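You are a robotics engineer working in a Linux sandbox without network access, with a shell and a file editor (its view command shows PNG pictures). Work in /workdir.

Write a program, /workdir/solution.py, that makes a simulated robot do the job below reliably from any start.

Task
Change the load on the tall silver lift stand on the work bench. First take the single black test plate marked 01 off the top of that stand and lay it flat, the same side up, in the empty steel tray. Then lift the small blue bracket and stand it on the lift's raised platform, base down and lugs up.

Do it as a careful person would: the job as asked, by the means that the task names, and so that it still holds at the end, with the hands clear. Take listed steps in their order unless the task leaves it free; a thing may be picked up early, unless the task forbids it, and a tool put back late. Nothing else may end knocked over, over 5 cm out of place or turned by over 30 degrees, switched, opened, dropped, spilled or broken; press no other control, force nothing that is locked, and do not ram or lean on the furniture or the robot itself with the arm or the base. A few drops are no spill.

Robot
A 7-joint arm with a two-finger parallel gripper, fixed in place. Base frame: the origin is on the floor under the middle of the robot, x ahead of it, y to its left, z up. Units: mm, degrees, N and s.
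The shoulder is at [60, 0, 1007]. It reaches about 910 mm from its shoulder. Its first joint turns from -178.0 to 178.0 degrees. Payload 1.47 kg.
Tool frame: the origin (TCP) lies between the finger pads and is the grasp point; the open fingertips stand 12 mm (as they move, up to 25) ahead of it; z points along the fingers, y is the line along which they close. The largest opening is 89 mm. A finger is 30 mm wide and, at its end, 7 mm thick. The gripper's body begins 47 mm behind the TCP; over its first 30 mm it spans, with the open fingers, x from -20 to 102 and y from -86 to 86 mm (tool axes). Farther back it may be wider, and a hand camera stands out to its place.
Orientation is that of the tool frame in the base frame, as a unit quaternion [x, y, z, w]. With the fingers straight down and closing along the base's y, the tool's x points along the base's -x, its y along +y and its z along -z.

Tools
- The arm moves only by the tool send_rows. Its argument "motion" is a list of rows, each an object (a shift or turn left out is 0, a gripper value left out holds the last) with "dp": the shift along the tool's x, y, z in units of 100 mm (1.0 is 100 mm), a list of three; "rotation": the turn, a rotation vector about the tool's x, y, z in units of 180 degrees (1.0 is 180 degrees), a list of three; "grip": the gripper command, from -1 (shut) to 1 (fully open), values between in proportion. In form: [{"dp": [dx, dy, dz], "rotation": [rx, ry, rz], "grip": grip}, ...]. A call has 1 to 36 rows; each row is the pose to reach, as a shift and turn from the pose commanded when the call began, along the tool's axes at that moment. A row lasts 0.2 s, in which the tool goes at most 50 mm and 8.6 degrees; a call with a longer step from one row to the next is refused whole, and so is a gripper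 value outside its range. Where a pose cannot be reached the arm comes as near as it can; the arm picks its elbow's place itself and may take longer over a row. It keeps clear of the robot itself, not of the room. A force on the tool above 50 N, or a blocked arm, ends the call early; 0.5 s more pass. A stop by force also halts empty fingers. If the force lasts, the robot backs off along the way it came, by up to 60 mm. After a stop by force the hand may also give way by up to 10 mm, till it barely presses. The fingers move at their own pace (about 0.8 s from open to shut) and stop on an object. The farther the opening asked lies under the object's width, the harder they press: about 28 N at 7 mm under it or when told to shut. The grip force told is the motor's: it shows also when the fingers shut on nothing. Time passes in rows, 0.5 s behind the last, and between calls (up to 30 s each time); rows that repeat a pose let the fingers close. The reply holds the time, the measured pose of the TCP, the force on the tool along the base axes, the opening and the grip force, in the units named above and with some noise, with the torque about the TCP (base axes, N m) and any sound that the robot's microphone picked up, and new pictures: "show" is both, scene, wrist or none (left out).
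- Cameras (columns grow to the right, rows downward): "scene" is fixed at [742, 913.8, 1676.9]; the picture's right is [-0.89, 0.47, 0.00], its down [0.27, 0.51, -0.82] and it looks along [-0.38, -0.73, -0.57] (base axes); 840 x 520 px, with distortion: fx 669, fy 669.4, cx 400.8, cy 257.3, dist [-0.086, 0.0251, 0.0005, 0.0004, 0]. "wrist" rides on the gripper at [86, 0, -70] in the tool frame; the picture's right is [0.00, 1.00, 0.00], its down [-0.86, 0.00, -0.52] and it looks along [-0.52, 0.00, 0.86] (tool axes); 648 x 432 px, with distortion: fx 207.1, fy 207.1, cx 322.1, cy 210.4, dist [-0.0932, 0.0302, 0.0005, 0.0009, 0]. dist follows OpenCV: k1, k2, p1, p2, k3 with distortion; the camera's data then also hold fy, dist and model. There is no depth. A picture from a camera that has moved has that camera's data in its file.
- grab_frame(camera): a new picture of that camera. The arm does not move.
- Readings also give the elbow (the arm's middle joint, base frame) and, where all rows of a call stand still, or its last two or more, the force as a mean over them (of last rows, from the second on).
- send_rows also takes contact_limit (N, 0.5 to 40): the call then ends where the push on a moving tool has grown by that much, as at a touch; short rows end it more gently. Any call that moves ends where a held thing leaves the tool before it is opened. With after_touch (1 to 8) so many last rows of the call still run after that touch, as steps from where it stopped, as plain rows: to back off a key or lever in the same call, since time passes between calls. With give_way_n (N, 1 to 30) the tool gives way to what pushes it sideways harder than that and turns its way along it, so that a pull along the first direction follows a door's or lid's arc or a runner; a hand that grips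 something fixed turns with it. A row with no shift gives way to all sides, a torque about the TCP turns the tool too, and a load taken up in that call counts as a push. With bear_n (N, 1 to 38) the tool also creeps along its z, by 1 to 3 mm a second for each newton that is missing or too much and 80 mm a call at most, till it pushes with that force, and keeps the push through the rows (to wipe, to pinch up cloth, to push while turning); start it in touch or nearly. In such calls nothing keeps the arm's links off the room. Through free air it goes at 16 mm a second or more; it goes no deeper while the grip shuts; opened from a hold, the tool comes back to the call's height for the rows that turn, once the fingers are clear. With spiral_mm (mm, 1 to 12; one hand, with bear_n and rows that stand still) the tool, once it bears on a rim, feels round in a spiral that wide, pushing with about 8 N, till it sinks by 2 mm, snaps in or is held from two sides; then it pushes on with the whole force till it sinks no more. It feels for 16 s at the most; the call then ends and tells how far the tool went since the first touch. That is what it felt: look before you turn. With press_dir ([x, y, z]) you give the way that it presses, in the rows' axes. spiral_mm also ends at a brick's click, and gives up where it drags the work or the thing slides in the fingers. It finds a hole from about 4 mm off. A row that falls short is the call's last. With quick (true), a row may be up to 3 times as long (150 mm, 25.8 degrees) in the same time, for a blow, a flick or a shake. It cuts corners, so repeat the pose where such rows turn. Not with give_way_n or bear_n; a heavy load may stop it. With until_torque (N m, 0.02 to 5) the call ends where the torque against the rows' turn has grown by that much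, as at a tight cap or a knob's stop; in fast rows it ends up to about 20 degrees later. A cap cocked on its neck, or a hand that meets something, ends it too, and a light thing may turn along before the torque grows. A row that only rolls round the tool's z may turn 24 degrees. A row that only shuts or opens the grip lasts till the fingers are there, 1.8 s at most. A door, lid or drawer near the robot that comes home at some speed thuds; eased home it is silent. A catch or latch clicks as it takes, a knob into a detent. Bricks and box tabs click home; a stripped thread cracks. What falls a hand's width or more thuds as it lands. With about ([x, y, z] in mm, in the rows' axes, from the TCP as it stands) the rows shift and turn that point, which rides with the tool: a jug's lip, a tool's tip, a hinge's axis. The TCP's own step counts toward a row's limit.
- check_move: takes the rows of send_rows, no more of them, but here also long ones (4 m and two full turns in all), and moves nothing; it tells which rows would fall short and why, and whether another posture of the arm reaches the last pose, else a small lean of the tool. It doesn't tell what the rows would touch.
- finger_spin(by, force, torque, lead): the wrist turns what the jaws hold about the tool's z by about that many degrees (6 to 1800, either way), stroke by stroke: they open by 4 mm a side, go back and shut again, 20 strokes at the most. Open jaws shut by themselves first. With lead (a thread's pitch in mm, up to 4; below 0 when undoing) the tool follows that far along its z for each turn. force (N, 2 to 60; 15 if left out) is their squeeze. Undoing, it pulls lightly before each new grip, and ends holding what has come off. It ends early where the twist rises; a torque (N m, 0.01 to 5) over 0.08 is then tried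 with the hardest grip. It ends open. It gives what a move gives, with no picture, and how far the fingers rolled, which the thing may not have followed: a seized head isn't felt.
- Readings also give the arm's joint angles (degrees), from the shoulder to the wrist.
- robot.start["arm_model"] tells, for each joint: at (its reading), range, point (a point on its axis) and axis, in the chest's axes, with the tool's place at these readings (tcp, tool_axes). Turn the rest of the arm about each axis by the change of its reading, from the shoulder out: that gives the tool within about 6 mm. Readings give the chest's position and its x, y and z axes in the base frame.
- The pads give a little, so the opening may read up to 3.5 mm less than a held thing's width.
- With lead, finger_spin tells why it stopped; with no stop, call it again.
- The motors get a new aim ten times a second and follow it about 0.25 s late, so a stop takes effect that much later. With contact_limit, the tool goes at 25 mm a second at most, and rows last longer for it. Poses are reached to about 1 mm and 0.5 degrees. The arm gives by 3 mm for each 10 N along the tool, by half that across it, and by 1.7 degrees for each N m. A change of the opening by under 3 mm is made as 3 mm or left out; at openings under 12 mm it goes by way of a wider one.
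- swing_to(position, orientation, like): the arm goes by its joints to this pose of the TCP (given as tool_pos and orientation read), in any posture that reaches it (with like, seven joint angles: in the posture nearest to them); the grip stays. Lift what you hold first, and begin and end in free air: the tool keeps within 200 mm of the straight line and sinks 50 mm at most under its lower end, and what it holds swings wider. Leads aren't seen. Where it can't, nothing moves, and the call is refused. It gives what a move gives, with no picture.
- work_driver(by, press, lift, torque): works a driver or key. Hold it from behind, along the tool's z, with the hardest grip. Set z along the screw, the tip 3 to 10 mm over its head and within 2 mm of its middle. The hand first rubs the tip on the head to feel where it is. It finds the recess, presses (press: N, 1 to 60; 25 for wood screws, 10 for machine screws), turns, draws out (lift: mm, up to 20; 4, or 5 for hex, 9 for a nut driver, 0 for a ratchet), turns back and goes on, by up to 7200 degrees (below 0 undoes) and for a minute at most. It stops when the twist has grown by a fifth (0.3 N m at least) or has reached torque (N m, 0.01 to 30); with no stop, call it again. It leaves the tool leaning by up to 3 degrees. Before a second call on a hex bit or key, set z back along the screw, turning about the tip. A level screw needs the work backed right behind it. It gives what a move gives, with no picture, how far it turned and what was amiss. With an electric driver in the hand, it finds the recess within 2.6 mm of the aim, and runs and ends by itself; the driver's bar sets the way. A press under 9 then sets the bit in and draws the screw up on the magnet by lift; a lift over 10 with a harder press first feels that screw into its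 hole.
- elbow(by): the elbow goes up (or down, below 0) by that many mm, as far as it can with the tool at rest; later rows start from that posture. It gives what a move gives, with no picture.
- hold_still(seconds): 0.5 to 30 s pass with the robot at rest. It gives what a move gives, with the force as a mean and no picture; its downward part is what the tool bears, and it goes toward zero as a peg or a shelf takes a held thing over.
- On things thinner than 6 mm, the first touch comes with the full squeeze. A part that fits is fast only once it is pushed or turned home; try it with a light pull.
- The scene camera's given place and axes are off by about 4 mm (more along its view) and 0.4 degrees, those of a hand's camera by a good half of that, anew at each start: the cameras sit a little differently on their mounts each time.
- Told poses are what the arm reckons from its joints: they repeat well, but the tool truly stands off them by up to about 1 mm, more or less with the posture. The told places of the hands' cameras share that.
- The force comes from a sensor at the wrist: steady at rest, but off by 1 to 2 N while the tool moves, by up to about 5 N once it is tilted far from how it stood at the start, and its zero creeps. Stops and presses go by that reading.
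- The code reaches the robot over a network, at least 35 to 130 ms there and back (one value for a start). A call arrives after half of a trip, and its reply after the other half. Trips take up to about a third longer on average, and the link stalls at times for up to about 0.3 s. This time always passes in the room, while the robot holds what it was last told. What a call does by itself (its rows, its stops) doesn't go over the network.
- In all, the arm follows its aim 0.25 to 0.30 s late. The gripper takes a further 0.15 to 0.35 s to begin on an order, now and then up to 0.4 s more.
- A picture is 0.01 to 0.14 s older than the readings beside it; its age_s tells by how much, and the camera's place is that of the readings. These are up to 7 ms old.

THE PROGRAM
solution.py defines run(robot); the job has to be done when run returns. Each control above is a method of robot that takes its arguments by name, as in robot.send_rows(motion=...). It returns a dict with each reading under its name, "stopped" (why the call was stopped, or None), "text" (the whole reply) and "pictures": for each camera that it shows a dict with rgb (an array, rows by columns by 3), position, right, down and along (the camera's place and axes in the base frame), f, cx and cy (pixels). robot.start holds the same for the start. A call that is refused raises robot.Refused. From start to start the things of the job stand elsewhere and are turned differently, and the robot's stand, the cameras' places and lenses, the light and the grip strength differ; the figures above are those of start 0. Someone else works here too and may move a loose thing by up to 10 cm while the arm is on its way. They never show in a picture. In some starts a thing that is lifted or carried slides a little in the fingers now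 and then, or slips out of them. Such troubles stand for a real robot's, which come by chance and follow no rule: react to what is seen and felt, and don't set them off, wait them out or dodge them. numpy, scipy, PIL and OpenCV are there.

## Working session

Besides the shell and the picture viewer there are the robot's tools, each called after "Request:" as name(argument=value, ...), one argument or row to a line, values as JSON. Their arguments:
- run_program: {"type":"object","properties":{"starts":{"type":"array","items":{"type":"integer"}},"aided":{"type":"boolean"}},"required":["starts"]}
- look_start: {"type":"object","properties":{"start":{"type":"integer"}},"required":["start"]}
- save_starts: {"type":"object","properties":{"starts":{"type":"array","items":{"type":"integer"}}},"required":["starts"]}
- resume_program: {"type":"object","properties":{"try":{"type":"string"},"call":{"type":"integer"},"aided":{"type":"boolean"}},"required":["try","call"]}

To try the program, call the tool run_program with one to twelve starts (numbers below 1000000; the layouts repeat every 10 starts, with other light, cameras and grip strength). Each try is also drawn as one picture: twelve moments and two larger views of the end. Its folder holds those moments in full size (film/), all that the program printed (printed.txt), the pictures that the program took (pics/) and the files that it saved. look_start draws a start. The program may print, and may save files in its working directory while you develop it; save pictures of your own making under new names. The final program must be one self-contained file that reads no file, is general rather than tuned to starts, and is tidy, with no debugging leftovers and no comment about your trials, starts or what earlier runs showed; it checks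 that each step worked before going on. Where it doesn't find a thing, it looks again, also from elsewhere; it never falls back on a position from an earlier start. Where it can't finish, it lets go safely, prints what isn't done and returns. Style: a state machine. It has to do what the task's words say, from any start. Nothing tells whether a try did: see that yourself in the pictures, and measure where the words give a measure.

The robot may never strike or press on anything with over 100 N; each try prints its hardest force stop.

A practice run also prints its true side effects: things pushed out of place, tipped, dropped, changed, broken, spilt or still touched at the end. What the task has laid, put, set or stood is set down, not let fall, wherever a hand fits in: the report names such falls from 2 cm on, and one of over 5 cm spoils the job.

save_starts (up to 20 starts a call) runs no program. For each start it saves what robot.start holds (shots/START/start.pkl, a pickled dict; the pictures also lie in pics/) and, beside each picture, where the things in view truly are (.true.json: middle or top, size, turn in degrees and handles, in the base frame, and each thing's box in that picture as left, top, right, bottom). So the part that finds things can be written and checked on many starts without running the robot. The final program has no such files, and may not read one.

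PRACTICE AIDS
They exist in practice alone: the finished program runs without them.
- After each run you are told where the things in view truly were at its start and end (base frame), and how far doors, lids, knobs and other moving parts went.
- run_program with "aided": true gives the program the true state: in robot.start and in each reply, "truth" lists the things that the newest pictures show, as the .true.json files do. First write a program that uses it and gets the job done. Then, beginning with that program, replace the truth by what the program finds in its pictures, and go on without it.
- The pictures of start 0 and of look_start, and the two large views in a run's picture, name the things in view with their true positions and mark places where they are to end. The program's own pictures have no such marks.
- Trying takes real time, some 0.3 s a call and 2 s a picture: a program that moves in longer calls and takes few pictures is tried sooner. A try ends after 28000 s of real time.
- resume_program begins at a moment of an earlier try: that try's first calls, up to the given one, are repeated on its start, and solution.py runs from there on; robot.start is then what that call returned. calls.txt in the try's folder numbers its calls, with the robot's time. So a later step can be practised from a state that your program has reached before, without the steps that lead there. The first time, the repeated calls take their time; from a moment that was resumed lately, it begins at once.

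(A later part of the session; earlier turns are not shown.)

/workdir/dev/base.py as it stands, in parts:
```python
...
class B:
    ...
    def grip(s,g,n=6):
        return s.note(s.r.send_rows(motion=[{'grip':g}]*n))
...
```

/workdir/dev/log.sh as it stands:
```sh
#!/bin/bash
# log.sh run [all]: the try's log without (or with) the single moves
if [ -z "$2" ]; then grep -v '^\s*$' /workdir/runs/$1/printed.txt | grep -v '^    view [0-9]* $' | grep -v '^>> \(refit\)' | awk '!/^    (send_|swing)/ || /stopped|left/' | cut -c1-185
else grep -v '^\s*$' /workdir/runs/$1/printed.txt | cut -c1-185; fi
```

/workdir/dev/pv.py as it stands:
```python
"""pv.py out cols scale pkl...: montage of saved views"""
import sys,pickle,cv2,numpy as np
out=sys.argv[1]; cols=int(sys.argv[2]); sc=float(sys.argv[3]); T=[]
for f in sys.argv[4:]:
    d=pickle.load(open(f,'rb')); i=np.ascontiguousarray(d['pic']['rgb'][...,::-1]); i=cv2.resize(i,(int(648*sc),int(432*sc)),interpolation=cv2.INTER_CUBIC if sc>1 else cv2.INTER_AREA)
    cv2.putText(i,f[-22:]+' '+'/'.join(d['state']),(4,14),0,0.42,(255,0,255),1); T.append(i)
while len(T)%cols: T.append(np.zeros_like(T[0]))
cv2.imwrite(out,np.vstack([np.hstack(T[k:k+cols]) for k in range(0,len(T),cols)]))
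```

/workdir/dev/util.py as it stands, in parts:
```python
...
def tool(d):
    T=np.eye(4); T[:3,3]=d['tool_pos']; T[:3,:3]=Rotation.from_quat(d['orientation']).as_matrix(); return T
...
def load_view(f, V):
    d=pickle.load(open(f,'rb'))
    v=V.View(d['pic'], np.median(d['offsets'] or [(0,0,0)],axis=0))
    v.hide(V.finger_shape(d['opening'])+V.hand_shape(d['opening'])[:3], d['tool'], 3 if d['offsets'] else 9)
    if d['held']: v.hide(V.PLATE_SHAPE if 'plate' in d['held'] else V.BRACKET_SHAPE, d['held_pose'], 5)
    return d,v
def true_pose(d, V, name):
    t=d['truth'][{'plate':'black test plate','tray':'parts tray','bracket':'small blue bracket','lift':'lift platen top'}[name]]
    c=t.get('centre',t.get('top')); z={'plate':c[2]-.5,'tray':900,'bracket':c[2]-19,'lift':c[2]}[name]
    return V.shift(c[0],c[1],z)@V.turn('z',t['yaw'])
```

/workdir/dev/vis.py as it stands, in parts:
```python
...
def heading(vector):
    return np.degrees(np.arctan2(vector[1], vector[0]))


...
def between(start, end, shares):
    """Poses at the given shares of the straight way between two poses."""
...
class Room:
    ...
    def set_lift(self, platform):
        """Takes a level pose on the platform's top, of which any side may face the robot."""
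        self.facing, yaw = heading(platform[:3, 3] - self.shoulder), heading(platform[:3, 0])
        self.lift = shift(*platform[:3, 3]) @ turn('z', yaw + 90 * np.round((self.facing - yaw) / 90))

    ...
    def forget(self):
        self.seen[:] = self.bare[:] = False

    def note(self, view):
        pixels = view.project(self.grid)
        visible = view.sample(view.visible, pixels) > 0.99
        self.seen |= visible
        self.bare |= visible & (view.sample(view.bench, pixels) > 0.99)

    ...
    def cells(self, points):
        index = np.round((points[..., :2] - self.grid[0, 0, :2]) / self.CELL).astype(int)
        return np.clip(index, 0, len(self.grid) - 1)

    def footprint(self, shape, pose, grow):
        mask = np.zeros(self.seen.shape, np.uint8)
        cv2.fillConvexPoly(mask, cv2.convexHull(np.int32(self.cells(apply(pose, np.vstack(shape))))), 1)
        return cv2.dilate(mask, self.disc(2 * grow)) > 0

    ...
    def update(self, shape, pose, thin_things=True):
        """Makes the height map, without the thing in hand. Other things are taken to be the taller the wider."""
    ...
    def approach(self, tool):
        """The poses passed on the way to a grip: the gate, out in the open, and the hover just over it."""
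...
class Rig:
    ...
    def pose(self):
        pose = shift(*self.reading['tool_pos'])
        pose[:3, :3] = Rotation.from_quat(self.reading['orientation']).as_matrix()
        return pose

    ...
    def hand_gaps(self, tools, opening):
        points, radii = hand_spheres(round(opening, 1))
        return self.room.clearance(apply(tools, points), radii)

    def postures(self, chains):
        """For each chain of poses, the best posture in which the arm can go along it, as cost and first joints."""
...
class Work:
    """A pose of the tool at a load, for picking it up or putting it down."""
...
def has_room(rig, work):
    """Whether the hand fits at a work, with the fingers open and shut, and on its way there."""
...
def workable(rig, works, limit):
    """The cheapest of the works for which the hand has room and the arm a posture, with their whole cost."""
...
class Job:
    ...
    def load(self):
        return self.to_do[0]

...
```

```bash
cd /workdir && dev/log.sh 017_start32 all | grep -B14 -A1 "fingers met" | cut -c1-200 | head -40; grep -n "view\|left the fingers\|no way to grip" runs/017_start30/printed.txt | sed -n 20,60p | cut -c1-130
```

```text
   PLAN pick az -39 tilt 35 width 28 at [ 6.2 -0.  31.8] cost 1.86 J [ 32. -36.   3. 135. -33.  73.  82.]
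    send_ n=13 t=132.2 p=[402.7, 94.3, 996.7] F=[0.2, 0.3, 0.0] w=88.8 J=[-15, -47, 42, 152, -1, 48, 61] L=99.8 
    send_ n=2 t=134.1 p=[402.7, 94.3, 996.6] F=[0.3, 0.1, 0.0] w=45.9 J=[-15, -47, 42, 152, -1, 48, 61] L=99.8 
    view 017 
      fit refit_load warmth support 0.97 seen 1.00 moved [0.8 0. ]
<< refit_load cpu 0.1 the blue bracket [407.   91.5 900. ] yaw 140.8 slope 0.0 TRUE [407.0, 91.0, 919.0] 141.0 tilt 0 [900.0, 938.0]
    send_ n=1 t=135.0 p=[402.1, 96.2, 996.9] F=[0.2, 0.8, 0.1] w=45.9 J=[-15, -47, 43, 152, -1, 48, 62] L=99.8 
    send_ n=7 t=136.7 p=[403.1, 95.4, 983.9] F=[0.2, 0.1, 0.1] w=45.9 J=[-16, -46, 44, 153, -1, 46, 63] L=99.8 stopped in row 6: the force on the tool changed by
    send_ n=1 t=137.4 p=[402.7, 95.2, 986.7] F=[-0.2, 0.5, 0.2] w=45.9 J=[-16, -46, 44, 153, -1, 46, 62] L=99.8 
    send_ n=11 t=140.3 p=[402.3, 95.6, 970.8] F=[0.2, 0.2, -0.1] w=45.9 J=[-16, -46, 45, 155, 0, 44, 64] L=99.8 
    send_ n=20 t=142.2 p=[401.7, 95.6, 961.1] F=[-0.3, 0.4, -0.2] w=45.9 J=[-16, -45, 46, 156, 0, 42, 65] L=99.8 stopped in row 7: the force on the tool changed by
    send_ n=1 t=143.0 p=[402.0, 96.0, 964.1] F=[0.0, 0.5, 0.2] w=45.9 J=[-16, -45, 46, 156, 0, 42, 64] L=99.8 
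    send_ n=22 t=144.3 p=[401.6, 95.6, 962.0] F=[-0.2, 0.4, -0.2] w=45.9 J=[-16, -45, 46, 156, 0, 42, 64] L=99.8 stopped in row 3: the force on the tool changed by
<< pick cpu 2.7 the blue bracket [407.   91.5 900. ] yaw 140.8 slope 0.0 TRUE [407.0, 91.0, 919.0] 141.0 tilt 0 [900.0, 938.0]
PICK: the fingers met something on their way to the blue bracket
>> inspect
--
<< inspect cpu 1.2 the blue bracket [407.1  91.1 900. ] yaw 141.1 slope 0.0 TRUE [407.0, 91.0, 919.0] 141.0 tilt 0 [900.0, 938.0]
>> pick
   PLAN pick az 141 tilt 55 width 28 at [-20.3   0.   37.2] cost 3.40 J [ -10.   13.    2.   88.   31.  125. -141.]
    send_ n=17 t=161.8 p=[422.5, 78.5, 1002.6] F=[-0.1, 0.2, 0.1] w=88.3 J=[18, 17, -28, 100, 32, 115, -154] L=99.8 
    send_ n=2 t=163.6 p=[422.5, 78.4, 1002.7] F=[0.0, 0.0, 0.3] w=46.4 J=[18, 17, -28, 100, 32, 115, -154] L=99.8 
    view 020 
      fit refit_load warmth support 0.96 seen 1.00 moved [1.1 0. ]
<< refit_load cpu 0.1 the blue bracket [407.9  90.4 900. ] yaw 141.1 slope 0.0 TRUE [407.0, 91.0, 919.0] 141.0 tilt 0 [900.0, 938.0]
    send_ n=1 t=164.6 p=[423.4, 77.4, 1001.5] F=[0.3, 0.2, 0.0] w=46.4 J=[18, 17, -28, 100, 32, 116, -154] L=99.8 
    send_ n=7 t=166.6 p=[423.8, 78.1, 976.9] F=[0.1, 0.3, 0.4] w=46.4 J=[17, 19, -28, 102, 32, 112, -156] L=99.8 
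    send_ n=20 t=169.4 p=[423.9, 77.9, 958.2] F=[0.0, -0.3, 0.5] w=46.4 J=[17, 20, -27, 103, 32, 110, -157] L=99.8 stopped in row 11: the force on the tool changed b
    send_ n=1 t=170.2 p=[424.1, 78.0, 961.5] F=[-0.2, 0.0, 0.7] w=46.4 J=[17, 20, -27, 103, 32, 110, -157] L=99.8 
    send_ n=17 t=171.8 p=[423.4, 78.0, 956.8] F=[0.1, -0.1, 0.6] w=46.4 J=[17, 20, -27, 104, 32, 110, -157] L=99.8 stopped in row 5: the force on the tool changed by
<< pick cpu 2.9 the blue bracket [407.9  90.4 900. ] yaw 141.1 slope 0.0 TRUE [407.0, 91.0, 919.0] 141.0 tilt 0 [900.0, 938.0]
PICK: the fingers met something on their way to the blue bracket
>> inspect
108:    view 017 
120:    view 018 
132:    view 019 held [535.3 458.  965.3] yaw 35.4 slope 0.9 change [[0.4, 0.0, -0.8], [0.0, 0.9, 0.0]] TRUE [536.0, 458.0, 966.0]
138:CARRY: the test plate left the fingers
142:    view 020 
144:    view 021 
152:    view 022 
162:    view 023 held [492.2 383.6 971.5] yaw 37.6 slope 7.7 change [[0.7, -0.0, 0.8], [-0.0, -0.2, 0.0]] TRUE [492.0, 383.0, 972.
168:CARRY: the test plate left the fingers
172:    view 024 
174:    view 025 
184:    view 026 
202:    view 027 
210:    view 028 
212:    view 029 
219:    view 030 
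229:    view 031 held [533.3  88.5 965.9] yaw -11.5 slope 1.0 change [[0.1, -0.0, 0.5], [0.0, -0.7, 0.0]] TRUE [534.0, 88.0, 985.0
237:CARRY: the blue bracket left the fingers
241:    view 032 
246:    view 033 
254:    view 034 
256:    view 035 
265:    view 036 
274:PICK: the blue bracket left the fingers
279:    view 037 
281:    view 038 
290:    view 039 
301:    view 040 held [412.7 477.3 965. ] yaw 130.9 slope 0.6 change [[-0.4, 0.0, 0.2], [0.0, 0.6, 0.0]] TRUE [413.0, 478.0, 984.0
309:    view 041 held [ 509.7  424.  1255. ] yaw 47.0 slope 0.4 change [[-0.1, 0.0, -1.1], [0.0, -0.5, -0.0]] TRUE [510.0, 423.0, 
314:CARRY: the blue bracket left the fingers
319:    view 042 
321:    view 043 
326:    view 044 
329:    view 045 
336:    view 046 
338:    view 047 
343:PICK: there is no way to grip the blue bracket
346:    view 048 
348:    view 049 
353:PICK: there is no way to grip the blue bracket
356:    view 050 
```

```bash
cd /workdir && sed -n 302,345p runs/017_start30/printed.txt | cut -c1-190; python3 dev/pv.py /tmp/a.png 2 1.3 runs/017_start30/v_0{41,44,46,47}.pkl
```

```text
<< pick cpu 3.5 the blue bracket [412.7 478.3 900. ] yaw 130.9 slope 0.0 TRUE [413.0, 478.0, 984.0] -50.0 tilt 0 [965.0, 1003.0]
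>> carry
   PLAN place final True [ 591.3  506.9 1243.2] az 47 tilt 51 cost 0.66 J [42. -5.  0. 94.  6. 40. -8.]
    send_ n=17 t=355.8 p=[504.0, 416.7, 1285.4] F=[0.0, -0.2, -0.5] w=27.9 J=[58, -5, -15, 94, 3, 40, -6] L=99.8 
      fit measure_hold warmth support 0.92 seen 0.44 moved [1.3 0.5]
      fit measure_hold warmth support 0.92 seen 0.44 moved [10.2  0.9]
      fit measure_hold warmth support 0.92 seen 0.44 moved [20.8  1.3]
    view 041 held [ 509.7  424.  1255. ] yaw 47.0 slope 0.4 change [[-0.1, 0.0, -1.1], [0.0, -0.5, -0.0]] TRUE [510.0, 423.0, 1272.0] -133.0 tilt 3 [1252.0, 1293.0]
      fit refit_platform colour support 1.00 seen 1.00 moved [1.6 1.7]
   tray [334.2 362.4 900. ] yaw 116.2 slope 0.0  TRUE [333.0, 363.0, 903.0] -64.0 tilt None None lift [ 596.8  514.3 1214.1] yaw 45.2 slope 0.0
    send_ n=10 t=358.0 p=[562.8, 477.6, 1280.3] F=[-0.1, -0.5, 0.5] w=0.0 J=[61, 14, -22, 73, 12, 44, -8] L=99.8 stopped in row 7: the held thing left the tool; th
<< carry cpu 0.4 the blue bracket [412.7 478.3 900. ] yaw 130.9 slope 0.0 TRUE [512.0, 621.0, 922.0] 52.0 tilt 18 [900.0, 945.0]
CARRY: the blue bracket left the fingers
>> inspect
    send_ n=6 t=360.2 p=[502.7, 418.5, 1286.6] F=[0.0, -0.2, 0.0] w=0.0 J=[65, -5, -21, 94, -1, 41, -1] L=99.8 
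    send_ n=3 t=361.5 p=[546.9, 467.2, 1303.4] F=[0.0, -0.5, 0.2] w=0.0 J=[62, 11, -22, 72, 7, 47, -4] L=99.8 
    send_ n=2 t=363.6 p=[546.9, 467.3, 1303.0] F=[-0.1, -0.6, 0.3] w=88.8 J=[62, 11, -22, 72, 7, 47, -4] L=99.8 
    view 042 
    send_ n=6 t=366.3 p=[521.6, 441.2, 1256.1] F=[0.5, -0.8, 0.3] w=88.8 J=[33, -2, 10, 118, -2, -15, 3] L=99.8 
    view 043 
<< inspect cpu 0.7 the blue bracket [412.7 478.3 900. ] yaw 130.9 slope 0.0 TRUE [511.0, 622.0, 919.0] 53.0 tilt 0 [900.0, 938.0]
INSPECT: the blue bracket is not there
>> inspect
    send_ n=11 t=369.8 p=[519.3, 436.8, 988.8] F=[-0.2, -0.2, 0.4] w=88.8 J=[50, 11, -3, 125, 24, -7, -22] L=99.8 
    view 044 
    send_ n=13 t=373.9 p=[602.3, 304.4, 1099.5] F=[0.3, -0.2, -0.3] w=88.8 J=[-37, 47, 73, 84, 21, 66, -88] L=99.8 
    send_ n=3 t=375.2 p=[601.4, 349.0, 1043.4] F=[-0.1, -0.6, -0.2] w=88.8 J=[-31, 51, 70, 87, 20, 58, -90] L=99.8 
    view 045 
      match_bracket 0.78 [511.1 623.3 900. ] yaw 53.0 slope 0.0
<< inspect cpu 1.6 the blue bracket [511.1 623.3 900. ] yaw 53.0 slope 0.0 TRUE [511.0, 622.0, 919.0] 53.0 tilt 0 [900.0, 938.0]
>> inspect
    send_ n=3 t=378.0 p=[601.6, 304.0, 1099.6] F=[-0.3, -0.6, -0.9] w=88.8 J=[-37, 47, 72, 84, 21, 66, -88] L=99.8 
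    send_ n=16 t=382.1 p=[413.2, 613.9, 1101.6] F=[-0.1, -0.4, 0.1] w=88.8 J=[64, 21, 5, 85, -51, 45, 71] L=99.8 
    send_ n=5 t=383.8 p=[447.2, 595.5, 988.5] F=[0.0, -0.4, -0.2] w=88.8 J=[62, 26, -1, 95, -62, 31, 85] L=99.8 
    view 046 
    send_ n=6 t=386.4 p=[354.2, 552.7, 1001.6] F=[0.2, -0.9, 0.3] w=88.8 J=[81, 14, -5, 120, -111, 54, 137] L=99.8 
    view 047 
      match_bracket 0.75 [511.4 622.4 900. ] yaw 53.3 slope 0.0
<< inspect cpu 1.7 the blue bracket [511.4 622.4 900. ] yaw 53.3 slope 0.0 TRUE [511.0, 622.0, 919.0] 53.0 tilt 0 [900.0, 938.0]
>> pick
<< pick cpu 1.3 the blue bracket [511.4 622.4 900. ] yaw 53.3 slope 0.0 TRUE [511.0, 622.0, 919.0] 53.0 tilt 0 [900.0, 938.0]
PICK: there is no way to grip the blue bracket
>> inspect
    send_ n=6 t=390.9 p=[449.0, 593.8, 988.6] F=[-0.3, -0.2, -0.4] w=88.8 J=[62, 25, -1, 95, -62, 31, 84] L=99.8 
```

View /tmp/a.png

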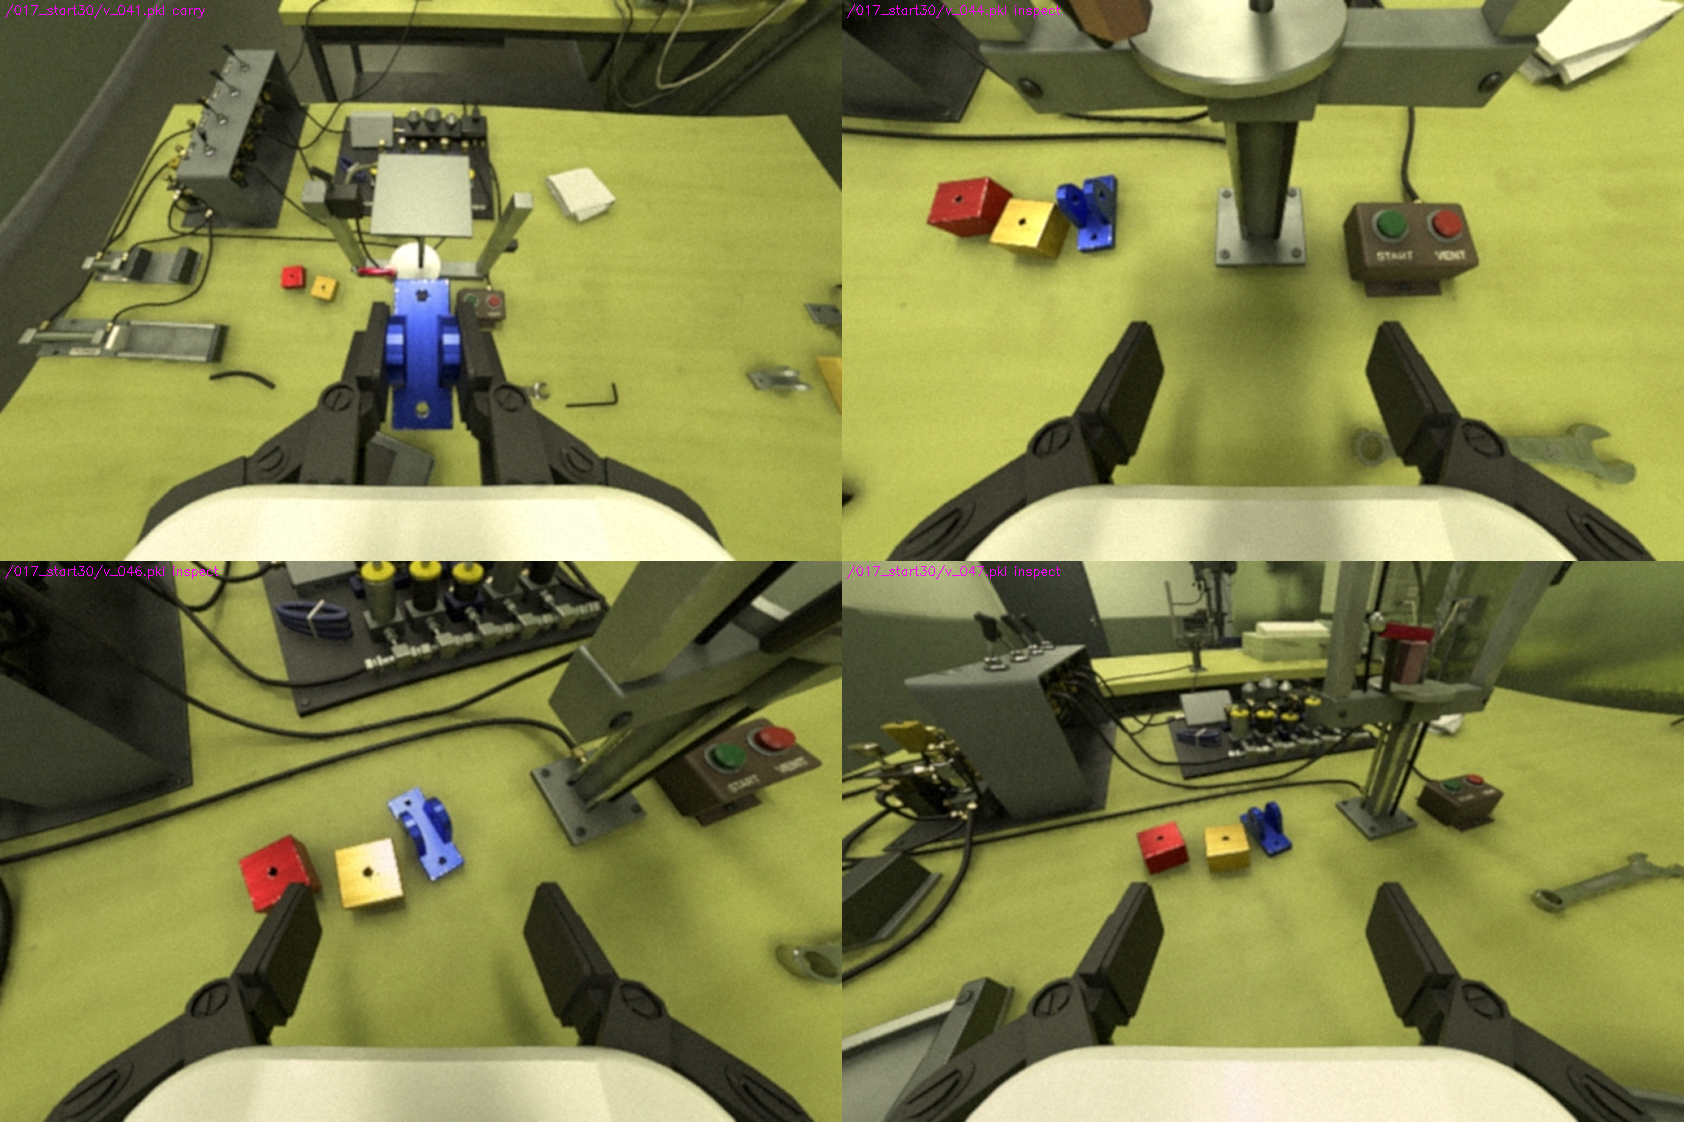

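```bash
cd /workdir/dev && cat sim.py | head -150; cat simrun.sh
```

```text
"""Offline check of the planning only: kinematic stand-in for the robot, vision replaced by the given poses."""
import sys, io, contextlib; sys.path.insert(0,'/workdir/dev')
import os; os.environ['OMP_NUM_THREADS']='1'; os.environ['OPENBLAS_NUM_THREADS']='1'
from util import *; import vis as V
cv2.setNumThreads(1)
RUNS={0:'010_start0',1:'011_start1',2:'011_start2',4:'010_start4',5:'010_start5',6:'010_start6',7:'011_start7',8:'011_start8',9:'011_start9'}
W={}
class Refused(Exception): pass
class Fake:
    Refused=Refused
    def __init__(s,st):
        s.start=st; s.arm=V.Arm(st); s.J=np.array(st['joint angles'],float); s.w=88.7; s.held=None; s.t=0; s.worst=(99,''); s.off=0; s.swings=0
    def T(s): return s.arm.forward(s.J[None])[0][0]
    def rep(s,stopped=None,text=''):
        T=s.T(); return {'tool_pos':T[:3,3].tolist(),'orientation':Rotation.from_matrix(T[:3,:3]).as_quat().tolist(),'joint angles':s.J.tolist(),'opening':s.w,'stopped':stopped,'text':text,'pictures':s.start['pictures']}
    def poses(s,motion):
        T=s.T(); out=[]
        for r in motion:
            D=V.shift(*100*np.array(r.get('dp',(0,0,0)),float)); D[:3,:3]=Rotation.from_rotvec(np.pi*np.array(r.get('rotation',(0,0,0)),float)).as_matrix(); out.append(T@D)
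        return out
    def watch(s):
        T=s.T(); room=s.job.room; pts,rad=V.hand_spheres(round(s.w)); items=[('hand',V.apply(T,pts),0)]
        c,r=s.arm.spheres(s.J[None]); items.append(('arm',c[0],r))
        if s.held:
            W[s.held]=T@s.rel; sh=SH[s.held]; items.append(('load',V.apply(W[s.held],np.vstack(sh+[V.filled(sh[0],10)]))+(0,0,2),0))
            s.off+=not room.over_bench(W[s.held])
        for n,p,r in items:
            g=room.clearance(p,r)
            if g<s.worst[0]: s.worst=(round(float(g),1),n,s.state,np.round(T[:3,3]).tolist())
    def send_rows(s,motion,contact_limit=None):
        if 'grip' in motion[0]:
            w=(motion[0]['grip']+1)/2*88.9; s.t+=1.5
            if w<1:
                n='plate' if s.job.load is s.job.plate else 'bracket'; s.held=n; s.rel=np.linalg.inv(s.T())@W[n]; s.w=80 if n=='plate' else 28.5
            else:
                s.w=w
                if s.held:
                    P=W[s.held]; lev=s.job.room.level_at(P[:3,3]); sl=V.slope(P); xy=P[:2,3].copy()
                    if s.held=='plate':
                        if sl>150: W['plate']=V.nudged(P,np.r_[0,0,lev+2.5-P[2,3],0,0,0]); s.held=None; return s.rep()
                        if sl>45: xy-=45*P[:2,2]/np.linalg.norm(P[:2,2]); yaw=V.heading(P[:3,2])
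                        else: yaw=V.heading(P[:3,0])
                        W['plate']=V.shift(*xy,lev+2.5)@V.turn('z',yaw)
                    elif sl>80: W['bracket']=P
                    else: W['bracket']=V.shift(*xy,lev)@V.turn('z',V.heading(P[:3,1])-90)
                    s.held=None
            return s.rep()
        s.t+=0.6
        for P in s.poses(motion):
            J,ok=s.arm.solve(P[None],s.J[None],10); s.t+=0.2
            if V.distance(s.arm.forward(J)[0][0],P)[0]>4 or abs(J[0]-s.J).max()>120: return s.rep('fell short')
            if contact_limit and s.held:
                H=P@s.rel
                if min(V.lowest(SH[s.held],H),V.lowest(V.finger_shape(s.w),P))<s.job.room.level_at(H[:3,3])-0.3: return s.rep('force')
            s.J=J[0]; s.watch()
        return s.rep()
    def check_move(s,motion):
        steps=[s.T()]+s.poses(motion)
        return s.rep(text='every row is in reach' if s.arm.follow(steps,s.J) is not None else 'no')
    def swing_to(s,position,orientation,like):
        s.t+=1.6; s.swings+=1
        for J in np.linspace(s.J,np.array(like),8): s.J=J; s.watch()
        return s.rep()
    def grab_frame(s,camera): return s.rep()
SH={'plate':V.PLATE_SHAPE,'bracket':V.BRACKET_SHAPE}
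def which(shape): return 'plate' if shape is V.PLATE_SHAPE else 'bracket' if shape is V.BRACKET_SHAPE else 'tray' if shape is V.TRAY_SHAPE else 'lift'
V.fit_outline=lambda shape,pose,*a,**k: V.Fit(pose if which(shape)=='lift' or V.close(pose,W[which(shape)],2,400) else W[which(shape)],1,1)
V.Rig.look=lambda s:None; V.shows_mark=lambda *a:True
V.Plate.recognise=lambda s,*a:W['plate']; V.Bracket.recognise=lambda s,*a:W['bracket']
def scenario(L,name=None,pose=None,verbose=False):
    st=pickle.load(open(f'/workdir/shots/{L}/start.pkl','rb')); f=Fake(st); job=f.job=V.Job(f); room=job.room
    vs=[load_view(p,V) for p in sorted(glob.glob(f'/workdir/runs/{RUNS[L]}/v_*.pkl'))[:8]]
    for d,v in vs: room.note(v)
    d=vs[2][0]; W.update(plate=true_pose(d,V,'plate'),tray=true_pose(d,V,'tray'),bracket=true_pose(d,V,'bracket'))
    job.plate.pose=W['plate']; room.set_lift(W['plate']@V.shift(z=-2.5)); room.tray=W['tray']; W['lift']=room.lift
    state=V.State.PICK; job.bracket.leads=[W['bracket'][:3,3]]
    if name:
        if name=='bracket': room.bare|=room.footprint(V.BRACKET_SHAPE,W['bracket'],25); job.to_do=[job.bracket]; W['plate']=job.plate.pose=W['tray']@V.shift(z=5.5); job.plate.handled=True
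        else: job.to_do=[job.plate]
        room.update(V.PLATE_SHAPE,W['plate'])
        pose=pose(room)
        if pose is None: return None
        W[name]=pose; job.load.handled=True; job.load.leads=[pose[:3,3]]; state=V.State.INSPECT; job.reviewed=True
        job.review=lambda:V.State.DONE
    f.J=job.rig.postures((V.shift(*room.shoulder[:2]+V.polar(380,room.facing),1330)@V.leaning(room.facing,35))[None,None])[1][0]; job.rig.reading=f.rep()
    job.TRIES=dict(job.TRIES); job.TRIES.update({V.State.PICK:6,V.State.CARRY:8,V.State.INSPECT:14,V.State.SEARCH:0})
    log=[]; t0=time.process_time()
    while state is not V.State.DONE:
        job.tries[state]+=1; f.state=state.name
        if job.tries[state]>job.TRIES.get(state,1e9): log.append('GAVE UP'); break
        try:
            s0=state; state=getattr(job,state.name.lower())()
            if verbose: print(s0.name,np.round(f.T()[:3,3]),np.round(f.J),'swings',f.swings)
        except V.Setback as e:
            log.append(f'{state.name}: {e}'); state=job.after_setback(state,e)
            if verbose: print(log[-1],np.round(f.T()[:3,3]),np.round(f.J))
    return dict(ok=not job.to_do,picks=job.tries[V.State.PICK],t=round(f.t),cpu=round(time.process_time()-t0,1),swings=f.swings,off=f.off,worst=f.worst,log=sorted(set(log)))
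def case(seed):
    r=np.random.default_rng(seed); L=int(r.choice(list(RUNS))); name=['plate','bracket'][seed%2]; info={}
    def pose(room):
        for _ in range(200):
            kind=r.choice(['lift','tray','any'],p=[.4,.15,.45])
            p=(room.lift@np.r_[r.uniform(-200,20),r.uniform(-150,150),0,1] if kind=='lift' else room.tray@np.r_[r.uniform(-70,70),r.uniform(-35,35),0,1] if kind=='tray'
               else np.r_[room.shoulder[:2]+V.polar(r.uniform(230,620),room.facing+r.uniform(-55,45)),0,1])[:3]*(1,1,0)+(0,0,900)
            lie=[np.eye(4),V.turn('x',180)][r.integers(2)] if name=='plate' else V.BRACKET_LIES[r.integers(3)][0]
            P=V.shift(*p[:2])@V.resting(SH[name],V.turn('z',r.uniform(0,360))@lie,room.level_at(p))
            pts=V.apply(P,np.vstack(SH[name]+[V.filled(SH[name][0],6)]))
            if room.clearance(pts,0)>-0.5 and room.over_bench(P):
                q=np.linalg.inv(room.lift)@P
                info.update(kind=str(kind),rel=np.round(q[:2,3]).tolist(),yaw=round(V.heading(q[:3,0])),slope=round(V.slope(P)),r=round(np.linalg.norm((P[:3,3]-room.shoulder)[:2]))); return P
    return L,name,pose,info
if __name__=='__main__':
    if sys.argv[1]=='plain':
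        for L in RUNS: print(L,scenario(L),flush=True)
    elif sys.argv[1]=='one':
        L,name,pose,info=case(int(sys.argv[2])); print(scenario(L,name,pose,True),info)
    else:
        for seed in range(int(sys.argv[1]),int(sys.argv[2])):
            L,name,pose,info=case(seed); res=scenario(L,name,pose)
            bad=not res['ok'] or res['log'] or res['worst'][0]<-7 or res['off'] or res['picks']>2
            print('BAD' if bad else 'fine',seed,L,name,*info.values(),*res.values(),flush=True)
#!/bin/bash
cd /workdir; m=$(( ($1+$2)/2 ))
python3 dev/sim.py $1 $m > /tmp/s1.txt 2>&1 & python3 dev/sim.py $m $2 > /tmp/s2.txt 2>&1; wait
cat /tmp/s1.txt /tmp/s2.txt | grep -c '^fine'; cat /tmp/s1.txt /tmp/s2.txt | grep -v '^fine' | tr -d "'" | sed 's/\.0//g' | cut -c1-220
```

```bash
cd /workdir/dev && cat > t_case.py <<'EOF'
import sys; sys.path.insert(0,'/workdir/dev')
from util import *; import vis as V
run, last, name = sys.argv[1], int(sys.argv[2]), sys.argv[3]
L = int(run.split('start')[1]) % 10
st = pickle.load(open(f'/workdir/shots/{L}/start.pkl','rb'))
class R: start = st
job = V.Job(R); rig, room = job.rig, job.room
for n in range(1, last+1):
    d, v = load_view(f'/workdir/runs/{run}/v_{n:03d}.pkl', V)
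    if 'search' in d['state'] and not prev: room.forget()
    prev = 'search' in d['state']; room.note(v)
room.set_lift(d['lift']); room.tray = d['tray']; load = getattr(job, name); load.pose = d[name] if len(sys.argv) < 5 else true_pose(d, V, name)
print(load.pose[:3,3], np.linalg.inv(room.lift) @ load.pose[:,3])
for thin in (True, False):
    room.update(load.shape, load.pose, thin)
    works = [V.Work(load.pose @ g.tool, g, g.cost) for g in load.grips]
    works = [w for w in works if w.tool[2,2] < .3 and abs(w.tool[2,1]) < .6]
    a = [w for w in works if V.has_room(rig, w)]
    print(len(works), 'room', len(a), 'workable', len(V.workable(rig, a, 80)))
h = room.heights.copy(); room.heights[:] = 0
a = [w for w in works if V.has_room(rig, w)]; print('flat: room', len(a), 'workable', len(V.workable(rig, a, 80)))
im = cv2.applyColorMap(np.uint8(h*2), cv2.COLORMAP_JET); im[room.footprint(load.shape, load.pose, 0)] = 255; im[~room.seen] //= 2
c = room.cells(load.pose[:3,3]); im = im[c[1]-70:c[1]+70, c[0]-70:c[0]+70][::-1]
cv2.imwrite('/tmp/a.png', cv2.resize(im, None, fx=4, fy=4, interpolation=0))
EOF
python3 t_case.py 017_start30 47 bracket
```

```text
[511.11 623.31 900.  ] [  16.97  137.6  -314.15    1.  ]
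304 room 4 workable 0
304 room 4 workable 0
flat: room 17 workable 0
```

View /tmp/a.png

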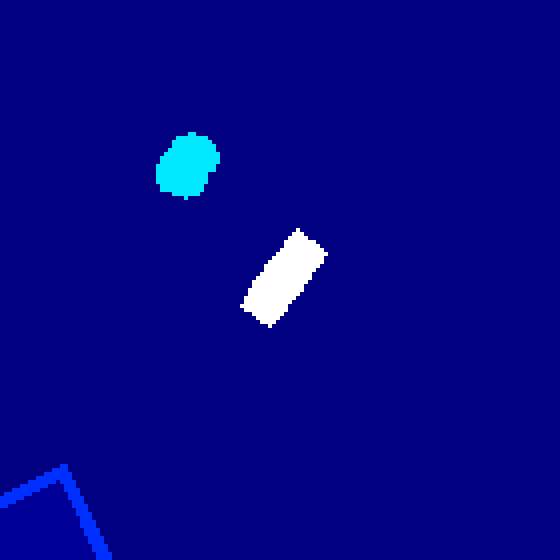

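```bash
cd /workdir/dev && cat >> t_case.py <<'EOF'
room.heights[:] = h
for w in works:
    z = w.tool[:3,2]; az = V.heading(w.tool[:3,0]+z); tilt = np.degrees(np.arctan2(w.tool[2,0], -z[2]))
    if not (30 < tilt and abs(az-50) < 100) or w.grip.cost > 9: continue
    gate, hover = room.approach(w.tool)
    g = [rig.hand_gaps(p, w.grip.opening) for p in (w.tool, *V.between(hover, gate, [0, .33, .66, 1]))]
    if g[0] < 0.2: continue
    ok = [np.isfinite(rig.postures(p[None,None])[0][0]) for p in (w.tool, hover, gate)]
    print(f'az {az:.0f} tilt {tilt:.0f} w {w.grip.width} cost {w.cost:.1f}', np.round(g), ok)
EOF
python3 t_case.py 017_start30 47 bracket | head -60
```

```text
[511.11 623.31 900.  ] [  16.97  137.6  -314.15    1.  ]
304 room 4 workable 0
304 room 4 workable 0
flat: room 17 workable 0
az 53 tilt 50 w 28 cost 2.6 [  1. -27. -18.  -3.  22.] [np.True_, np.True_, np.True_]
az 53 tilt 60 w 28 cost 1.6 [  4. -24. -19.  -5.  19.] [np.True_, np.True_, np.True_]
az 53 tilt 60 w 28 cost 1.9 [  6. -21. -17.  -4.  20.] [np.True_, np.True_, np.True_]
az 53 tilt 60 w 28 cost 2.3 [  6. -19. -12.  -3.  22.] [np.True_, np.True_, np.True_]
az 53 tilt 60 w 28 cost 2.8 [  5. -21. -11.   3.  23.] [np.True_, np.True_, np.True_]
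az 53 tilt 70 w 28 cost 3.0 [  2. -12.  -8.   7.  27.] [np.True_, np.True_, np.True_]
az -37 tilt 45 w 30 cost 4.6 [ 6.  7. 26. 45. 64.] [np.False_, np.False_, np.False_]
az -37 tilt 45 w 30 cost 5.2 [10. 10. 28. 46. 65.] [np.False_, np.False_, np.False_]
az 53 tilt 55 w 28 cost 1.5 [  4. -28. -18.  -4.  19.] [np.True_, np.True_, np.True_]
az 53 tilt 55 w 28 cost 1.8 [  5. -27. -19.  -4.  20.] [np.True_, np.True_, np.True_]
az 53 tilt 55 w 28 cost 2.3 [  7. -23. -17.  -3.  21.] [np.True_, np.True_, np.True_]
az 53 tilt 55 w 28 cost 2.7 [  7. -26. -12.  -3.  23.] [np.True_, np.True_, np.True_]
```

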